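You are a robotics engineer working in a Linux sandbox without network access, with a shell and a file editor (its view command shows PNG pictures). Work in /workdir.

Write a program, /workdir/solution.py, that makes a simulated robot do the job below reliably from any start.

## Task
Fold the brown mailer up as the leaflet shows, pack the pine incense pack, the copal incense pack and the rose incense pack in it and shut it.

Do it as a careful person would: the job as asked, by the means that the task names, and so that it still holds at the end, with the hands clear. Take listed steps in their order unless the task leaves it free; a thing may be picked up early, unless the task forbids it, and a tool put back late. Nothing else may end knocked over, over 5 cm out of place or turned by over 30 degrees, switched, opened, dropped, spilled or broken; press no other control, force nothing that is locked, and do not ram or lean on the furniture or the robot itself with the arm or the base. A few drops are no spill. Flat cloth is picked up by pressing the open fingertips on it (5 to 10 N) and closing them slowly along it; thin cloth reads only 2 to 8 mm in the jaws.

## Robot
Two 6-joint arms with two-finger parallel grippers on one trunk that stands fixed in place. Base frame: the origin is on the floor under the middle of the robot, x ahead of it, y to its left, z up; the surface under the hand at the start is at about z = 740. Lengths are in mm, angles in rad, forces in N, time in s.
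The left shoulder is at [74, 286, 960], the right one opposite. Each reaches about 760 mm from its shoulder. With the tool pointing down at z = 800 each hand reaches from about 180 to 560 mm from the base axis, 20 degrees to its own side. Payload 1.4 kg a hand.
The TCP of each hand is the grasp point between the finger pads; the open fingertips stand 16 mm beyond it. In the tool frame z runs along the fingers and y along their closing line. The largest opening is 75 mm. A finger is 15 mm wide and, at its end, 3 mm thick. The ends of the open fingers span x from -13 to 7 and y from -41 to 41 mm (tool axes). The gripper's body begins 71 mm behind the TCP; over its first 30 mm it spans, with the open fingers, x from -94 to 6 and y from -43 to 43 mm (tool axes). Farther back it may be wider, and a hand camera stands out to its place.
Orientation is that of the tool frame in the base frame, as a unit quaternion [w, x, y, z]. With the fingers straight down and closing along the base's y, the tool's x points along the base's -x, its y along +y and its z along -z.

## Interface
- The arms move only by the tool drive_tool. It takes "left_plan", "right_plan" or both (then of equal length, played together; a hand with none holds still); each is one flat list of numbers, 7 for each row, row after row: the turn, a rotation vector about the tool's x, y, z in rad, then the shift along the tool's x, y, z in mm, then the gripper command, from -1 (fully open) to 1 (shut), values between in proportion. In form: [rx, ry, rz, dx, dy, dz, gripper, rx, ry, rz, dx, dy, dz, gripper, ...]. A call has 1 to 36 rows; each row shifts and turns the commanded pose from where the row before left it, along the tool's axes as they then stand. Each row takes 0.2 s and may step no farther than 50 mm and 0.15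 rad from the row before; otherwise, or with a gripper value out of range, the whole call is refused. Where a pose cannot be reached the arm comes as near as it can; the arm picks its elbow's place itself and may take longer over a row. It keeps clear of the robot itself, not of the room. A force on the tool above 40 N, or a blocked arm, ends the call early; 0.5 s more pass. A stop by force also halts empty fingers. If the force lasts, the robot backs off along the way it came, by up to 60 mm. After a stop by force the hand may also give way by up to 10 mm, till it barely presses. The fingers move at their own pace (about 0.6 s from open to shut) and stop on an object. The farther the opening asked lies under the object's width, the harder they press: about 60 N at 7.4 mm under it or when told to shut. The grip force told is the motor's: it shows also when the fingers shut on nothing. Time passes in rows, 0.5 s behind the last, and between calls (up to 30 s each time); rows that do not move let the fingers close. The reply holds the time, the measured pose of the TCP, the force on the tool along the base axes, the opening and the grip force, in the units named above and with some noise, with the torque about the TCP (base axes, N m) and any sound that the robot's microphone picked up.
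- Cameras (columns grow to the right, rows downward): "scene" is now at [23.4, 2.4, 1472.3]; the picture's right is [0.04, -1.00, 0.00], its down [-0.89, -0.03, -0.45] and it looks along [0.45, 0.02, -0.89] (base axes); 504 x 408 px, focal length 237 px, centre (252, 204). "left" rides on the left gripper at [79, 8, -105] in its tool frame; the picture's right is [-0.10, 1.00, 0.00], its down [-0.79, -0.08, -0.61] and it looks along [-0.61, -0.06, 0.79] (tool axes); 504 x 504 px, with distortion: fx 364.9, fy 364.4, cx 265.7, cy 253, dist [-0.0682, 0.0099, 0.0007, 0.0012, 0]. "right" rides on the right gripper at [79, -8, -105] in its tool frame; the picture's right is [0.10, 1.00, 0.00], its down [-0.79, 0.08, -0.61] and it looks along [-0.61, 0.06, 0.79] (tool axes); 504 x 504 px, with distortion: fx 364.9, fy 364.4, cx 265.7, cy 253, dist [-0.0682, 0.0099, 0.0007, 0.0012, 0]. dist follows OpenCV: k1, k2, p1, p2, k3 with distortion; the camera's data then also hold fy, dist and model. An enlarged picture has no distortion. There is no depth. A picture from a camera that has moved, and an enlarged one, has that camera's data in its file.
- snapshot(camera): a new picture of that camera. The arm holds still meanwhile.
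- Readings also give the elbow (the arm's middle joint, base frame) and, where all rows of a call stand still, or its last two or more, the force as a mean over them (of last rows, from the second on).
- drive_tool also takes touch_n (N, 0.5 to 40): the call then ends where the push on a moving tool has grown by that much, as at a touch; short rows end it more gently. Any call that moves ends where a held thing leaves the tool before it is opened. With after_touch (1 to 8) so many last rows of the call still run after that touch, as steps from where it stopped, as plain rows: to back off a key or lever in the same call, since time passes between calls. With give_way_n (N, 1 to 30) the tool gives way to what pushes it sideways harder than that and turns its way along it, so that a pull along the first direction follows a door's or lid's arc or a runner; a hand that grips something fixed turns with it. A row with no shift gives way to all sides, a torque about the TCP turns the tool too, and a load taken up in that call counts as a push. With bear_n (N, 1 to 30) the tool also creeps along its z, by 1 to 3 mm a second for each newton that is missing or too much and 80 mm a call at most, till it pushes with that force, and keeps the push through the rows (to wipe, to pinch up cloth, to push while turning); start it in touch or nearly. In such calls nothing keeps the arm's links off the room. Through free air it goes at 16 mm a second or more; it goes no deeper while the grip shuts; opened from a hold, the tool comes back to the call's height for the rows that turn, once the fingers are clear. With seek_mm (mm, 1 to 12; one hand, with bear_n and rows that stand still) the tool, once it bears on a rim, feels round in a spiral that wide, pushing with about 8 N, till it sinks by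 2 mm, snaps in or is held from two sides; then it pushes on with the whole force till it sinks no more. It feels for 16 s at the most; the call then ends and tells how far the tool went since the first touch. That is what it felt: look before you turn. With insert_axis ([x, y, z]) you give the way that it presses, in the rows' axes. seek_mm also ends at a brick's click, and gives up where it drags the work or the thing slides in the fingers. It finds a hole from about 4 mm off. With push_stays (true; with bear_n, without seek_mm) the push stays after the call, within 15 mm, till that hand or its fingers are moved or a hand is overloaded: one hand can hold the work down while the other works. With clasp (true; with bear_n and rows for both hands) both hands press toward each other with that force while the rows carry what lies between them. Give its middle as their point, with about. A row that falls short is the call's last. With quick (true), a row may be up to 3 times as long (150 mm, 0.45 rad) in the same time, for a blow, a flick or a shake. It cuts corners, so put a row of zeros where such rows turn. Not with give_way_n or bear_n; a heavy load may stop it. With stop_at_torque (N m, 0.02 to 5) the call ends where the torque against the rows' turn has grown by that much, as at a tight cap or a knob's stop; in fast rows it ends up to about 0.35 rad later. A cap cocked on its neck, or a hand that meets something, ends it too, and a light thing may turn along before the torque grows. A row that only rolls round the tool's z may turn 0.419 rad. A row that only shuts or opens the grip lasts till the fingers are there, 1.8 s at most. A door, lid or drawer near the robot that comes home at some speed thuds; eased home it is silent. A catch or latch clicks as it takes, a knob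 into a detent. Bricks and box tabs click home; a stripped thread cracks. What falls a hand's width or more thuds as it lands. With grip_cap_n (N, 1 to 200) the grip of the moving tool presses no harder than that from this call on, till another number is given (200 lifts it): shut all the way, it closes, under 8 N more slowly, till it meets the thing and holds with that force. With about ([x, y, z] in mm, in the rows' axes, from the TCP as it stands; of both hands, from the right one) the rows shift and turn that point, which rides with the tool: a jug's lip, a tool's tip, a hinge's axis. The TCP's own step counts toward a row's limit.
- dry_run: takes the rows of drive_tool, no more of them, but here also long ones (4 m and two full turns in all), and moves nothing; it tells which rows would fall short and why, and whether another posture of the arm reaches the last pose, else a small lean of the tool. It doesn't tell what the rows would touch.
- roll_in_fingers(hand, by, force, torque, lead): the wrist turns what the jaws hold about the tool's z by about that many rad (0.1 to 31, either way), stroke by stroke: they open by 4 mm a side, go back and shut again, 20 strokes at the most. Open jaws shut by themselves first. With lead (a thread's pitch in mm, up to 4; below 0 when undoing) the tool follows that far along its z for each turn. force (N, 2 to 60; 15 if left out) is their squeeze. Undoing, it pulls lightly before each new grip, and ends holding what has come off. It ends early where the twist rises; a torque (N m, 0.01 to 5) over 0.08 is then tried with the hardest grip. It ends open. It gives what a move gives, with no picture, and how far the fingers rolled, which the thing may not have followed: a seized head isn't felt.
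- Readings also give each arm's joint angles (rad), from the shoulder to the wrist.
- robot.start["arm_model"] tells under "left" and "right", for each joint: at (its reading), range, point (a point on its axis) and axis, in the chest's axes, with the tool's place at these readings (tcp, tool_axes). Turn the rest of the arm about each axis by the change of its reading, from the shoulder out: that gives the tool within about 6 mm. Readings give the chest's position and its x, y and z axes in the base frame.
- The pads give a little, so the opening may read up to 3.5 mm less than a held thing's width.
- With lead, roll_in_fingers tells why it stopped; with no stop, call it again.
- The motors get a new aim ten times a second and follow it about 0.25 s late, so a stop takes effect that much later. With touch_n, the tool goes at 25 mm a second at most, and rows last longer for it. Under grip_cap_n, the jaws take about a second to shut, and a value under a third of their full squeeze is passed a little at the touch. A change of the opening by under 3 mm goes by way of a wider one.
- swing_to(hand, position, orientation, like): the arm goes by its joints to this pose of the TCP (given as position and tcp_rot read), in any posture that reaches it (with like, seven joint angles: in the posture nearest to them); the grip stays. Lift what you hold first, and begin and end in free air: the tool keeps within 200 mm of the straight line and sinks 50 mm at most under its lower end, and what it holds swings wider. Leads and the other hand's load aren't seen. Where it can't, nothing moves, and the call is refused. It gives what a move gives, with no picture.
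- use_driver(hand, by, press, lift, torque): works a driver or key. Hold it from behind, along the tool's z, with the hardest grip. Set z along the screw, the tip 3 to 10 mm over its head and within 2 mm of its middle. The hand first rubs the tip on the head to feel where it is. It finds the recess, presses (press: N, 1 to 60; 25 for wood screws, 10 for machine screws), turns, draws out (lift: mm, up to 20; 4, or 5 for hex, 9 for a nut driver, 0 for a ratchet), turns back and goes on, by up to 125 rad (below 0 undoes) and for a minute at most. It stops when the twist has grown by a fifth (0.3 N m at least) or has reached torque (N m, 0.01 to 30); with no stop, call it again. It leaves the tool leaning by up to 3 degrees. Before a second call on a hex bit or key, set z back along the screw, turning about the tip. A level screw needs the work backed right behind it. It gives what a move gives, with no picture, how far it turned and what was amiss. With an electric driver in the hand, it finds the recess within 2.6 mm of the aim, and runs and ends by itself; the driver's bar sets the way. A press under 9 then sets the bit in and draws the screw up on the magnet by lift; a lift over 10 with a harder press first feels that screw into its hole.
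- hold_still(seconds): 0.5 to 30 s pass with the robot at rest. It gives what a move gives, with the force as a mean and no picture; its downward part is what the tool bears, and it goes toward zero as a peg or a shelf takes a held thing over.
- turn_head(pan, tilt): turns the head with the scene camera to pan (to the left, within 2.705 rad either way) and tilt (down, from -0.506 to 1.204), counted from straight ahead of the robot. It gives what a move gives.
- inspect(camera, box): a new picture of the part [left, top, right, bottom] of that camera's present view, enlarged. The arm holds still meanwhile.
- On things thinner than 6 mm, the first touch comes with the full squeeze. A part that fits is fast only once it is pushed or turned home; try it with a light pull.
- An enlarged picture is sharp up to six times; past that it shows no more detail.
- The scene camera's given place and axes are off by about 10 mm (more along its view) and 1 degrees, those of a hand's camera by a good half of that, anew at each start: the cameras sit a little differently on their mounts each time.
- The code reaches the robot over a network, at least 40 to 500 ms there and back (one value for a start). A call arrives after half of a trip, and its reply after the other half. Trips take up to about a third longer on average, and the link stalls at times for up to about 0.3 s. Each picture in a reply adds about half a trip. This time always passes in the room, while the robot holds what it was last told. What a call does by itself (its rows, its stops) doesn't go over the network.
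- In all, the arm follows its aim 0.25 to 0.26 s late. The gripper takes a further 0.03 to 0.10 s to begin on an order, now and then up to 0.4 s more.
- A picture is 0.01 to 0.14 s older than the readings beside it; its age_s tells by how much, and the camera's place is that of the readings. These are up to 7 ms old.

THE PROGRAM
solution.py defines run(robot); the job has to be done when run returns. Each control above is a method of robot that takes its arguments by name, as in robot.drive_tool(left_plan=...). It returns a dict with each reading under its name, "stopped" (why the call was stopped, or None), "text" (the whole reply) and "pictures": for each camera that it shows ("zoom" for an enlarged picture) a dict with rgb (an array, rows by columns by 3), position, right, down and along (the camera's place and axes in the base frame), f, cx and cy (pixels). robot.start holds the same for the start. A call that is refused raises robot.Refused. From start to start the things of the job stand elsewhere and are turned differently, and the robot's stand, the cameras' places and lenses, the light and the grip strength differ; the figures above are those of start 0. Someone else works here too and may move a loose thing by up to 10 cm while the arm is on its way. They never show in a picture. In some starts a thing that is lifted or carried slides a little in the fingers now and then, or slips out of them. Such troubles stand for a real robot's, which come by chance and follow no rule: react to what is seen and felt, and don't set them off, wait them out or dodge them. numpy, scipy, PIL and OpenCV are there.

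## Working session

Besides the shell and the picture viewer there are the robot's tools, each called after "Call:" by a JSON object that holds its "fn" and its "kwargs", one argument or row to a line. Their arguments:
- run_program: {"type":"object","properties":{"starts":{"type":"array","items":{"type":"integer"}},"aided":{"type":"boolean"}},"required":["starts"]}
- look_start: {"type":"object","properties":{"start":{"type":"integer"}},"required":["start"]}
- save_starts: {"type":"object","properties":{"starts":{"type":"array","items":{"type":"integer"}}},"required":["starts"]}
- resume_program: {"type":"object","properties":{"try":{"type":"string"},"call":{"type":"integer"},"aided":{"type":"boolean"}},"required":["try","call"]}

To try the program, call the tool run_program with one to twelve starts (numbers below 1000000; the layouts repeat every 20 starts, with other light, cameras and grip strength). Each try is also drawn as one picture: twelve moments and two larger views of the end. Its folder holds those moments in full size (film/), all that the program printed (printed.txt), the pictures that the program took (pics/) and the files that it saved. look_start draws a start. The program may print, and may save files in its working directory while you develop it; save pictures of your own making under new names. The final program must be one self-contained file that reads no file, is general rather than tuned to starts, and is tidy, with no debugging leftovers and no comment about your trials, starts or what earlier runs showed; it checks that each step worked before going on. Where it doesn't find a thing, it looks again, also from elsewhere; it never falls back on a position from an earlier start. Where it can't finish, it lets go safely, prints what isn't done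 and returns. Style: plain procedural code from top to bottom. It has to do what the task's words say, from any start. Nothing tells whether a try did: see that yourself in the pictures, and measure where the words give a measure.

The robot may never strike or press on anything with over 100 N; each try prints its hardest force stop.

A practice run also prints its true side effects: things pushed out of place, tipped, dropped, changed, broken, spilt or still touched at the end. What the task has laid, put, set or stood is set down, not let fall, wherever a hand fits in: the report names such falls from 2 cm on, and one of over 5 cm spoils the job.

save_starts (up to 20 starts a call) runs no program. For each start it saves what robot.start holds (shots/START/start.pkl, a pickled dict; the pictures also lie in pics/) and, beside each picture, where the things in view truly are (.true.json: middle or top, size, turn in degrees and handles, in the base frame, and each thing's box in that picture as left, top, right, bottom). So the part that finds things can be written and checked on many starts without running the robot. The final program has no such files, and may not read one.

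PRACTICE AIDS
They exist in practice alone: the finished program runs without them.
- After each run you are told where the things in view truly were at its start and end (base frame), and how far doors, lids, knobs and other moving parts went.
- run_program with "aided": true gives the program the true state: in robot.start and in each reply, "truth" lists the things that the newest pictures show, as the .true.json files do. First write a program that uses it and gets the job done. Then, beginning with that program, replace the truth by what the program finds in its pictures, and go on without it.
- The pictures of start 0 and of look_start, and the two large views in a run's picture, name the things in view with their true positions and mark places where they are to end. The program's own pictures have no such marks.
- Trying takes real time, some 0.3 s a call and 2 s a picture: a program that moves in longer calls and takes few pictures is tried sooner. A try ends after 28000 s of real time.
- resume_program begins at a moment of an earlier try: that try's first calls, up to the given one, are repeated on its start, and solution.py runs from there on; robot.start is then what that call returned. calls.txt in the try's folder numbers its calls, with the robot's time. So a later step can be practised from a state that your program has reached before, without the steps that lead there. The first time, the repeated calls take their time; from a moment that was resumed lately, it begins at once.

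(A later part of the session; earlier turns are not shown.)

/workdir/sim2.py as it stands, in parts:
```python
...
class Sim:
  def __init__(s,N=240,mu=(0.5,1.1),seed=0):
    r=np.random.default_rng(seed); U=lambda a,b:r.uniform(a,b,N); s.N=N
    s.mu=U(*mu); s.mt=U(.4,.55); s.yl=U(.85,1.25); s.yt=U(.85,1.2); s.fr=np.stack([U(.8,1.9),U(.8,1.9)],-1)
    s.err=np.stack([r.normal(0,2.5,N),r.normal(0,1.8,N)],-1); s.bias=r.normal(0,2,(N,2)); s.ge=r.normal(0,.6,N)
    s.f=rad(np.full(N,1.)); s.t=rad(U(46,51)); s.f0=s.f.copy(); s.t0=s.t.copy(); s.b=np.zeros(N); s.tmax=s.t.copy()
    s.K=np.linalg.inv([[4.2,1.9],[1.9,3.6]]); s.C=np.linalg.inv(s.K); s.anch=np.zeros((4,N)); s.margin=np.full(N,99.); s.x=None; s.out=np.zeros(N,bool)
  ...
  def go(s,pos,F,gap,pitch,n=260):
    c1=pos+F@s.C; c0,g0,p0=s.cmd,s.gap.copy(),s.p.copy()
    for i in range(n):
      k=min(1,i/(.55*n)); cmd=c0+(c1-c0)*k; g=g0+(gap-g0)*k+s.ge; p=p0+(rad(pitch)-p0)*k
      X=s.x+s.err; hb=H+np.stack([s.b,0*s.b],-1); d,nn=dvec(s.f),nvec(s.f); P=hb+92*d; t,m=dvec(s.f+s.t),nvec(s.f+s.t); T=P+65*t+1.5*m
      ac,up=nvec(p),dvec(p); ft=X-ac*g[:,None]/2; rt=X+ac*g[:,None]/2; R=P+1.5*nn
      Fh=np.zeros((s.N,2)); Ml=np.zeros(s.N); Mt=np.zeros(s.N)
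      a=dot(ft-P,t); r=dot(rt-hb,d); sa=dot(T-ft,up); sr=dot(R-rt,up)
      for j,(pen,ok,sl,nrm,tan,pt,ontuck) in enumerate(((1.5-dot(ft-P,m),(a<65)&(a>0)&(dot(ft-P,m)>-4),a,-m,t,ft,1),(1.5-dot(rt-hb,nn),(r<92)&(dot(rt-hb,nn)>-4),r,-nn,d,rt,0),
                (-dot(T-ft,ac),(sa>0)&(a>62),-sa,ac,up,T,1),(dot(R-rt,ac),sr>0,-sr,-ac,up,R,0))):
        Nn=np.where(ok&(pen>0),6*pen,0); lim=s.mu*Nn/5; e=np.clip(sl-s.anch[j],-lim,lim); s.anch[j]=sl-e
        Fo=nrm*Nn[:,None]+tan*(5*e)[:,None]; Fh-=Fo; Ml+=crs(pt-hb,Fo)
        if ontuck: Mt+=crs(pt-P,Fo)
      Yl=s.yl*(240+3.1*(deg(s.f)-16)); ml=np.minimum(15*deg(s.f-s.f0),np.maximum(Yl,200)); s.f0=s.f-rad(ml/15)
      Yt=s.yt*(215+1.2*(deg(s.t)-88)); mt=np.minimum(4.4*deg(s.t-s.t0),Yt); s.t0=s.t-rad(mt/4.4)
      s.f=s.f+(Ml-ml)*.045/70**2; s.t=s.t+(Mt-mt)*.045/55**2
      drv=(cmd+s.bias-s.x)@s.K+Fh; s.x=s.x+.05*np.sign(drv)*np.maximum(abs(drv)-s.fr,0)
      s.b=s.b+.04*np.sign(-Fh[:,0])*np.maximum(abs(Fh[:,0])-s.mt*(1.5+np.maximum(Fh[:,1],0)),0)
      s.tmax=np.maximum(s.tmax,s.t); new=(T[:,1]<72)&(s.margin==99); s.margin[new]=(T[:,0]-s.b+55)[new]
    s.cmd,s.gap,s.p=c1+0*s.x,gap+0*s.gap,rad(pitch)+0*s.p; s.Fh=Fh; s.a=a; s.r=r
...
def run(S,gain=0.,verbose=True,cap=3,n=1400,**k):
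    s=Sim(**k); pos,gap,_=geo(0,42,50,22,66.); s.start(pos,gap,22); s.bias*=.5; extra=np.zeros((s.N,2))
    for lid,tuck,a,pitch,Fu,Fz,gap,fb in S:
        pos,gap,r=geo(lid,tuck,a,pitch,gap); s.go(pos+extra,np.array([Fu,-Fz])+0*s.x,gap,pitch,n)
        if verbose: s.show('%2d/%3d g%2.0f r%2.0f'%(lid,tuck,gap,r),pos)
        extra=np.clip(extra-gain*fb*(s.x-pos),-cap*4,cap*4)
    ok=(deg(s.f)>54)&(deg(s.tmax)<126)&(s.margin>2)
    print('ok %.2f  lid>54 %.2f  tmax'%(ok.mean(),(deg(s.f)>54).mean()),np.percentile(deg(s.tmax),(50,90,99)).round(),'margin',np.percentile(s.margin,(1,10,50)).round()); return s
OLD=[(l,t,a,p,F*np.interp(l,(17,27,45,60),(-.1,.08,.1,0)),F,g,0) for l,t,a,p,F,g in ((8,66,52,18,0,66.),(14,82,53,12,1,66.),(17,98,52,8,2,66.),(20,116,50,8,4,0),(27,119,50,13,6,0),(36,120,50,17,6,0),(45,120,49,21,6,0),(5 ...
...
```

```bash
cd /workdir && sed -i 's/U(.8,1.9),U(.8,1.9)/U(.3,1.3),U(.3,1.1)/; s/240+3.1\*/245+2.0*/' sim2.py && cat > s2a.py <<'EOF'
from sim2 import *
for mu in ((.25,.4),(.4,.6)): run(OLD,mu=mu,n=2000)
EOF
time python3 s2a.py
```

```text
 8/ 66 g66 r126 lid    5   7   8 |tuck   56  58  60 |lag u    5   7  11  z    5   7  10 |F -0.4 -0.7 |a   45  50  55 |r  129 133 137 |box    0   0   0
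14/ 82 g66 r99 lid   11  12  14 |tuck   72  75  77 |lag u    4   7  10  z    7   9  12 |F -0.0 -2.4 |a   43  49  54 |r  102 106 110 |box    0   0   0
17/ 98 g66 r76 lid   13  15  17 |tuck   90  92  94 |lag u    1   4   7  z    6   9  11 |F 0.8 -3.8 |a   43  49  54 |r   80  84  87 |box    0   0   0
20/116 g48 r61 lid   15  18  22 |tuck  105 111 117 |lag u   -4  -0   3  z    2   6   9 |F 1.1 -5.4 |a   47  49  52 |r   61  67  71 |box    0   0   0
27/119 g47 r58 lid   18  26  32 |tuck  111 118 126 |lag u   -4   0   6  z   -2   2   5 |F 1.4 -5.8 |a   47  50  56 |r   54  59  64 |box    0   0   0
36/120 g48 r53 lid   23  35  40 |tuck  111 118 130 |lag u   -5  -0   9  z   -2   3   6 |F 1.7 -6.1 |a   47  51  60 |r   49  54  60 |box    0   0   0
45/120 g49 r49 lid   26  42  47 |tuck  108 118 131 |lag u   -5  -0  11  z   -0   4   7 |F 2.0 -6.5 |a   45  50  64 |r   44  51  57 |box    0   0   0
53/119 g49 r47 lid   32  48  66 |tuck   96 118 132 |lag u  -12  -0  12  z   -8   3   8 |F 1.8 -7.3 |a   36  50  64 |r   41  50  57 |box    0   0   0
60/116 g45 r50 lid   33  56  72 |tuck   89 116 134 |lag u  -11   1  16  z   -9   2  10 |F 0.7 -6.8 |a   30  43  63 |r   41  50  59 |box    0   0   0
ok 0.54  lid>54 0.55  tmax [119. 130. 137.] margin [ 4.  8. 18.]
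 8/ 66 g66 r126 lid    5   6   8 |tuck   56  58  60 |lag u    5   7  11  z    5   8  10 |F -0.3 -0.8 |a   45  50  55 |r  129 133 137 |box    0   0   0
14/ 82 g66 r99 lid   10  12  14 |tuck   74  76  77 |lag u    4   6  10  z    6   9  11 |F 0.0 -2.4 |a   45  50  55 |r  102 106 110 |box    0   0   0
17/ 98 g66 r76 lid   12  14  17 |tuck   90  92  94 |lag u    1   3   6  z    6   8  11 |F 0.9 -3.7 |a   45  50  55 |r   80  83  87 |box    0   0   0
20/116 g48 r61 lid   15  18  22 |tuck  103 110 116 |lag u   -4   0   3  z    2   7  12 |F 1.1 -5.9 |a   47  49  51 |r   62  68  74 |box    0   0   0
27/119 g47 r58 lid   20  26  32 |tuck  110 116 124 |lag u   -6  -1   5  z   -3   2   6 |F 1.7 -6.1 |a   47  50  55 |r   55  59  65 |box    0   0   0
36/120 g48 r53 lid   24  35  40 |tuck  109 116 127 |lag u   -6  -1   7  z   -1   3   7 |F 2.2 -6.6 |a   47  50  58 |r   50  55  61 |box    0   0   0
45/120 g49 r49 lid   31  42  47 |tuck  107 116 127 |lag u   -7  -2   6  z    1   5   8 |F 2.6 -7.2 |a   45  49  59 |r   47  53  59 |box    0   0   0
53/119 g49 r47 lid   36  49  66 |tuck   91 115 127 |lag u  -13  -3   7  z   -6   5   9 |F 2.8 -8.3 |a   35  48  59 |r   44  53  60 |box    0   0   2
60/116 g45 r50 lid   38  56  71 |tuck   91 113 130 |lag u  -10  -2  11  z   -7   3  11 |F 1.7 -7.6 |a   31  42  58 |r   44  53  60 |box    0   0   2
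ok 0.53  lid>54 0.56  tmax [117. 125. 134.] margin [ 0.  6. 14.]
real	0m12.236s
user	0m12.221s
sys	0m0.039s
```

```bash
cd /workdir && cat > s2a.py <<'EOF'
from sim2 import *
def S(t=114,dp=0,a=0): return [(8,66,52,18,0,0,66.,0),(14,82,53,14,0,1,66.,0),(17,98,53,14,0,2.5,66.,0),(20,t-3,52+a,16+dp,.6,4.5,0,1),(25,t,52+a,21+dp,.8,5,0,1),(31,t,52+a,26+dp,1,5.2,0,1),(37,t,51+a,31+dp,1,5.4,0,1),(43,t,50+a,35+dp,1.2,5.6,0,1),(49,t,47+a,38+dp,1.2,5.8,0,1),(55,t-1,43+a,40+dp,1,5.8,0,1),(61,t-3,39+a,40+dp,.5,5.8,0,1)]
run(S(),0.6,mu=(.25,.7),n=1600)
for g in (0,.4,.8,1.1):
    print(g,end=' '); run(S(),g,False,mu=(.25,.7),n=1600)
for dp in (-8,6):
    print('dp',dp,end=' '); run(S(dp=dp),.7,False,mu=(.25,.7),n=1600)
print('a-6',end=' '); run(S(a=-6),.7,False,mu=(.25,.7),n=1600)
EOF
time python3 s2a.py
```

```text
 8/ 66 g66 r126 lid    5   6   8 |tuck   56  58  60 |lag u    5   7  11  z    5   8  10 |F -0.3 -0.8 |a   45  50  55 |r  129 133 137 |box    0   0   0
14/ 82 g66 r101 lid   10  12  13 |tuck   73  75  77 |lag u    4   7  10  z    7   9  12 |F 0.0 -2.4 |a   44  50  55 |r  105 109 112 |box    0   0   0
17/ 98 g66 r83 lid   13  15  18 |tuck   91  93  95 |lag u    1   3   7  z    5   7  10 |F 0.8 -3.8 |a   44  50  55 |r   85  89  92 |box    0   0   0
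20/111 g51 r71 lid   16  18  24 |tuck  102 109 115 |lag u   -3   2   5  z    0   4   9 |F 1.5 -5.0 |a   46  51  54 |r   69  74  80 |box    0   0   0
25/114 g50 r69 lid   21  25  32 |tuck  107 112 120 |lag u   -4  -0   4  z   -3   1   3 |F 1.7 -5.2 |a   48  51  55 |r   65  69  74 |box    0   0   0
31/114 g50 r68 lid   26  32  39 |tuck  105 112 120 |lag u   -4  -1   2  z   -3  -0   2 |F 2.1 -5.2 |a   48  52  55 |r   63  68  72 |box    0   0   6
37/114 g49 r68 lid   32  37  45 |tuck  103 112 120 |lag u   -3  -0   2  z   -4  -0   2 |F 2.1 -5.4 |a   47  51  55 |r   64  68  72 |box    0   0   9
43/114 g48 r66 lid   37  43  50 |tuck  102 112 121 |lag u   -4  -0   2  z   -3   0   3 |F 2.5 -5.9 |a   47  50  55 |r   62  68  72 |box    0   0  10
49/114 g46 r65 lid   41  50  57 |tuck   99 110 120 |lag u   -5  -2   3  z   -5  -1   4 |F 2.7 -6.1 |a   43  47  52 |r   62  67  72 |box    0   0  10
55/113 g43 r65 lid   51  57  61 |tuck   97 107 117 |lag u   -5  -3   4  z   -4  -2   4 |F 2.9 -5.8 |a   40  42  47 |r   62  68  73 |box    0   0  10
61/111 g41 r65 lid   61  64  67 |tuck   92 102 111 |lag u   -6  -4   1  z   -4  -3  -1 |F 2.9 -5.5 |a   36  38  41 |r   62  68  74 |box    0   0  11
ok 0.93  lid>54 1.00  tmax [114. 119. 123.] margin [-2.  3.  9.]
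0 ok 0.74  lid>54 0.96  tmax [114. 120. 127.] margin [-7. -0.  9.]
0.4 ok 0.91  lid>54 1.00  tmax [114. 119. 123.] margin [-3.  2.  9.]
0.8 ok 0.93  lid>54 1.00  tmax [114. 119. 123.] margin [-1.  3.  9.]
1.1 ok 0.95  lid>54 1.00  tmax [115. 119. 122.] margin [ 0.  4. 10.]
dp -8 ok 0.93  lid>54 0.99  tmax [115. 121. 124.] margin [-1.  4. 11.]
dp 6 ok 0.94  lid>54 1.00  tmax [113. 117. 121.] margin [-3.  3.  9.]
a-6 ok 0.90  lid>54 1.00  tmax [114. 119. 122.] margin [-2.  2.  9.]
real	0m45.903s
user	0m45.855s
sys	0m0.033s
```

```bash
cd /workdir && wc -l src/*.py && cat src/i_shut.py
```

```text
   141 src/a_math.py
   235 src/b_see.py
   282 src/c_arm.py
    83 src/d_cal.py
   143 src/dev.py
   162 src/e_track.py
   472 src/f_fold.py
   115 src/g_packsee.py
   226 src/h_pack.py
   162 src/i_shut.py
   244 src/j_job.py
  2265 total


# ---------------------------------------------------------------- shutting the lid

def press_side(rig, side):
    """Shut fingertips press a side wall's top home again after the ears have lifted it."""
    def goal_at(press):
        return box_goal(rig, mirrored(side, (-8, 108.5, 74)), ry(-14) @ leaning(side, 3, 90, 90), 0.0, vec(0, 0, -press))

    travel(rig, **{side: lifted(goal_at(0), 90)})
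    settle(rig, side)
    drive(rig, 70, pause=1, **{side: [goal_at(0), goal_at(26)]})
    DEBUG("   top", tip_in_box(rig, side), str(live(rig)).replace("t=", "top="))
    drive(rig, 200, **{side: [goal_at(0), moved(rig, side, goal_at(0), (-10, 10, 30)), moved(rig, side, goal_at(0), (-30, 120, 40))]})


def front_hold(rig, hand, middle, gap):
    """Jaws astride the upper half of the front wall; the hand leans away from the wings and the tuck flap."""
    return box_goal(rig, mirrored(hand, (middle, 45, 40)), ry(-8) @ leaning(hand, 26, 90, 90), gap)


def with_front_held(rig, hand, fold, *args):
    """One hand holds the tray by its front wall while the other folds a flap."""
    over = front_hold(rig, hand, -54, 40.0)
    travel(rig, **{hand: above(over, 105)})
    settle(rig, hand)
    drive(rig, 130, **{hand: [over]})
    if not 1 < grip(rig, hand, 0.0) < 9:
        raise Stopped("the front wall isn't in the jaws")
    rig["hold"] = hand, front_hold(rig, hand, -53, 0.0), 10
    drive(rig, 100, **{hand: [holding(rig, NO_FORCE)]})
    fold(rig, *args)
    free = front_hold(rig, hand, -54, 22.0)
    drive(rig, 110, **{hand: [rig.pop("hold")[1], free, above(free, 88), moved(rig, hand, above(free, 110), (-30, 20, 0))]})


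def pushed_forward(rig, angle):
    """The folds as a push on a flap that has turned by this angle takes the play out of the back wall."""
    share = np.clip(angle / 60, 0, 1)
    return dict(rig["folds"], back=rig["folds"]["back"] + share * (88 - rig["folds"]["back"]), lid=rig["folds"]["lid"] + 3 * share)


def fold_wing(rig, side):
    """One fingertip sweeps the wing round and the jaws pinch it towards the lid, so far that it stays square.

    Then they follow it back, the other fingertip behind the lid, since a wing that snaps back comes to rest too far out."""
    rest = rig["folds"][side + " wing"]

    def goal_at(angle, slack=75.0, clear=0.0, push=0.0):
        out = 2.5 + clear + 1.5 * (cos(angle) > 0)
        ahead = CARD / 2 + 45 * sin(angle) - out * cos(angle)
        gap = np.clip(ahead + slack, 0, 75)
        spot = 170, 102 + 45 * cos(angle) + out * sin(angle), ahead - gap / 2
        tip = on_panel(pushed_forward(rig, 60 if push else angle - rest), "lid", mirrored(side, spot))
        return box_goal(rig, tip, leaning(side, 72, 90, 90), gap, vec(-push, 0, 0))

    start = moved(rig, side, goal_at(min(rest, 80), 80), (20, 0, 0))
    travel(rig, **{side: moved(rig, side, start, (0, 50, 0))})
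    settle(rig, side)
    drive(rig, 110, **{side: [start]})
    drive(rig, 90, **{side: [goal_at(angle, 80, -3) for angle in np.arange(rest, 116, 19)] + [goal_at(130, 12)]}); PEEK(rig, 0)
    drive_held(rig, 50, side, [goal_at(146, 2, push=1), goal_at(165, 0, push=2)])
    grip(rig, side, 0.0, 25)
    DEBUG("   wing", in_box(rig["box"], rig["goal"][side][0]) - tip_in_box(rig, side), rig["read"][side + "_opening"], live(rig))
    drive_held(rig, 60, side, [goal_at(angle, 0, push=push) for angle, push in ((155, 2), (135, 2), (115, 1.5), (100, 0.5))], cap=200)
    DEBUG("   wing back", in_box(rig["box"], rig["goal"][side][0]) - tip_in_box(rig, side), rig["read"][side + "_opening"], live(rig))
    drive(rig, 40, **{side: [goal_at(78, 6, push=0.1)]})
    drive(rig, 200, **{side: [moved(rig, side, rig["goal"][side], (0, 55, 0))]}); PEEK(rig, 0)
    rig["folds"][side + " wing"] = 88.0


def fold_tuck(rig, target=110):
    """Take the tuck flap by its side edge and turn it forwards, drawing the lid back meanwhile so that its crease doesn't give.

    Afterwards the lid takes the back wall upright again."""
    folds = rig["folds"]
    rest, after = folds["tuck"], max(folds["tuck"], set_after(target - 4))

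    def goal_at(angle, back, lid=0.0, pull=0.0, gap=0.0, out=0):
        R, t = placing(dict(folds, back=back, lid=lid, tuck=angle), "tuck")
        axes = R @ rz(83 - out / 4) @ frame((-1, 0, 0), (0, 1, 0))
        return box_goal(rig, R @ (240, 72 + out, CARD / 2) + t, axes, gap, vec(pull, 0, 0))

    found = rest, folds["back"], folds["lid"]
    travel(rig, left=goal_at(*found, gap=56.0, out=90))
    drive(rig, 160, left=[goal_at(*found, gap=56.0, out=50)])
    settle(rig, "left")
    drive(rig, 110, left=[goal_at(*found, gap=56.0)])
    if not 1 < grip(rig, "left", 0.0) < 9:
        raise Stopped("the tuck flap isn't in the jaws")
    for angles in np.array_split(np.linspace(rest, target, 9), 3):
        drive_held(rig, 80, "left", [goal_at(angle, 80, 0, 2.5 * angle / target) for angle in angles], pause=1)
        DEBUG("   tuck", in_box(rig["box"], rig["goal"]["left"][0]) - tip_in_box(rig, "left"), rig["read"]["left_opening"], live(rig))
    drive_held(rig, 120, "left", [goal_at(80, 80, 0, 1), goal_at(after, 82)])
    drive_held(rig, 60, "left", [goal_at(after, 91, 6, -2)], pause=1)
    DEBUG("   upright", in_box(rig["box"], rig["goal"]["left"][0]) - tip_in_box(rig, "left"), rig["read"]["left_opening"], live(rig))
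    drive_held(rig, 60, "left", [goal_at(after, 91, 2)])
    grip(rig, "left", 30.0)
    drive(rig, 160, left=[goal_at(after, 91, 2, gap=30.0, out=60)]); PEEK(rig, 0)
    folds.update(tuck=after, back=90.0, lid=0.0)


def cradle_goal(rig, hand, lid, tuck, on_tuck, pitch, press, gap):
    """Jaws astride the ridge between lid and tuck flap, one fingertip on each."""
    folds, across = dict(rig["folds"], back=90.0, lid=lid, tuck=tuck), ry(-pitch)[:, 0]
    front = on_panel(folds, "tuck", (210.6 + on_tuck, 0, 0))
    face = panel_directions(folds, "lid")[1]
    gap = gap or (on_panel(folds, "lid", (160, 0, 0)) - front) @ face / (across @ face)
    return box_goal(rig, front + across * gap / 2, ry(-pitch) @ leaning(hand, 0, 90, 90), gap, vec(np.interp(lid, (17, 27, 45, 60), (-0.1, 0.08, 0.1, 0)), 0, -1) * press)


def lid_goal(rig, hand, lid, pitch, press, gap):
    """Open jaws whose far fingertip bears on the middle of the lid."""
    touch = on_panel(dict(rig["folds"], back=90.0, lid=lid), "lid", (169, 0, 0))
    return box_goal(rig, touch - ry(-pitch)[:, 0] * gap / 2, ry(-pitch) @ leaning(hand, 0, 90, 90), gap,
                    vec(-0.7 * cos(lid), 0, -1) * press)


# The way down: the folds of lid and tuck flap, the near fingertip's distance from their crease, the hand's lean,
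# its push and its opening (0: both fingertips touch).
CRADLE = ((8, 66, 52, 18, 0, 66.0), (14, 82, 53, 12, 1, 66.0), (17, 98, 52, 8, 2, 66.0), (20, 116, 50, 8, 4, 0),
          (27, 119, 50, 13, 6, 0), (36, 120, 50, 17, 6, 0), (45, 120, 49, 21, 6, 0), (53, 119, 46, 24, 7, 0),
          (60, 116, 39, 25, 7, 0))


def lower_lid(rig):
    """One hand's jaws bend the tuck flap in and bring the lid down, so that the flap goes in behind the front wall.

    If a wing stands out a little, the other hand guides it past its side wall."""
    guide = min(SIDE, key=lambda side: rig["folds"][side + " wing"])
    hand, needed = OTHER[guide], rig["folds"][guide + " wing"] < 88

    def beside(out):
        return box_goal(rig, mirrored(guide, (14, out if needed else 190, 93)), leaning(guide, 68, 100, 90), 0.0)

    start = cradle_goal(rig, hand, 0, 42, 50, 22, 0, 66.0)
    travel(rig, **{hand: lifted(start, 240), guide: beside(150)})
    drive(rig, 120, **{hand: [start], guide: [beside(125)]})
    settle(rig, hand, guide)
    for step, out in zip(CRADLE, (116, 106, 101, 101, 104, 125, 150, 170, 190)):
        drive(rig, 60, **{hand: [cradle_goal(rig, hand, *step)], guide: [beside(out)]})
        DEBUG("   cradle", step[:2], tip_in_box(rig, hand) - in_box(rig["box"], rig["goal"][hand][0]), rig["read"][hand + "_opening"], live(rig))
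    for step in ((63, 6, 6, 46.0), (70, -4, 6, 75.0), (84, -6, 9, 75.0), (90, -6, 16, 75.0)):
        drive(rig, 60, **{hand: [lid_goal(rig, hand, *step)]})
        DEBUG("   lid", step[0], tip_in_box(rig, hand) - in_box(rig["box"], rig["goal"][hand][0]), live(rig))
    drive(rig, 100, **{hand: [lifted(rig["goal"][hand], 130)]}); PEEK(rig, 0)


def press_front(rig):
    """The tuck flap has pushed the front wall out: one hand holds the lid down, the other pushes the wall upright again."""
    def pusher(u, force=0):
        return box_goal(rig, (u, -4, 56), leaning("right", 40, 160, 80), 0.0, vec(force, 0, -0.3 * force))

    hold_down(rig, "left", (8, 2), leaning("left", 25, 80, 90), 22, level=77)
    travel(rig, right=lifted(pusher(-80), 100))
    drive(rig, 140, right=[pusher(-76)])
    settle(rig, "right")
    drive_held(rig, 50, "right", [pusher(-58, 2), pusher(-51, 11)], pause=2)
    DEBUG("   front", tip_in_box(rig, "right"), tip_in_box(rig, "left"), live(rig))
    drive_held(rig, 30, "right", [pusher(-58)])
    drive(rig, 160, right=[pusher(-80), lifted(pusher(-85), 110)])
    let_go(rig, 130); PEEK(rig, 0)
```

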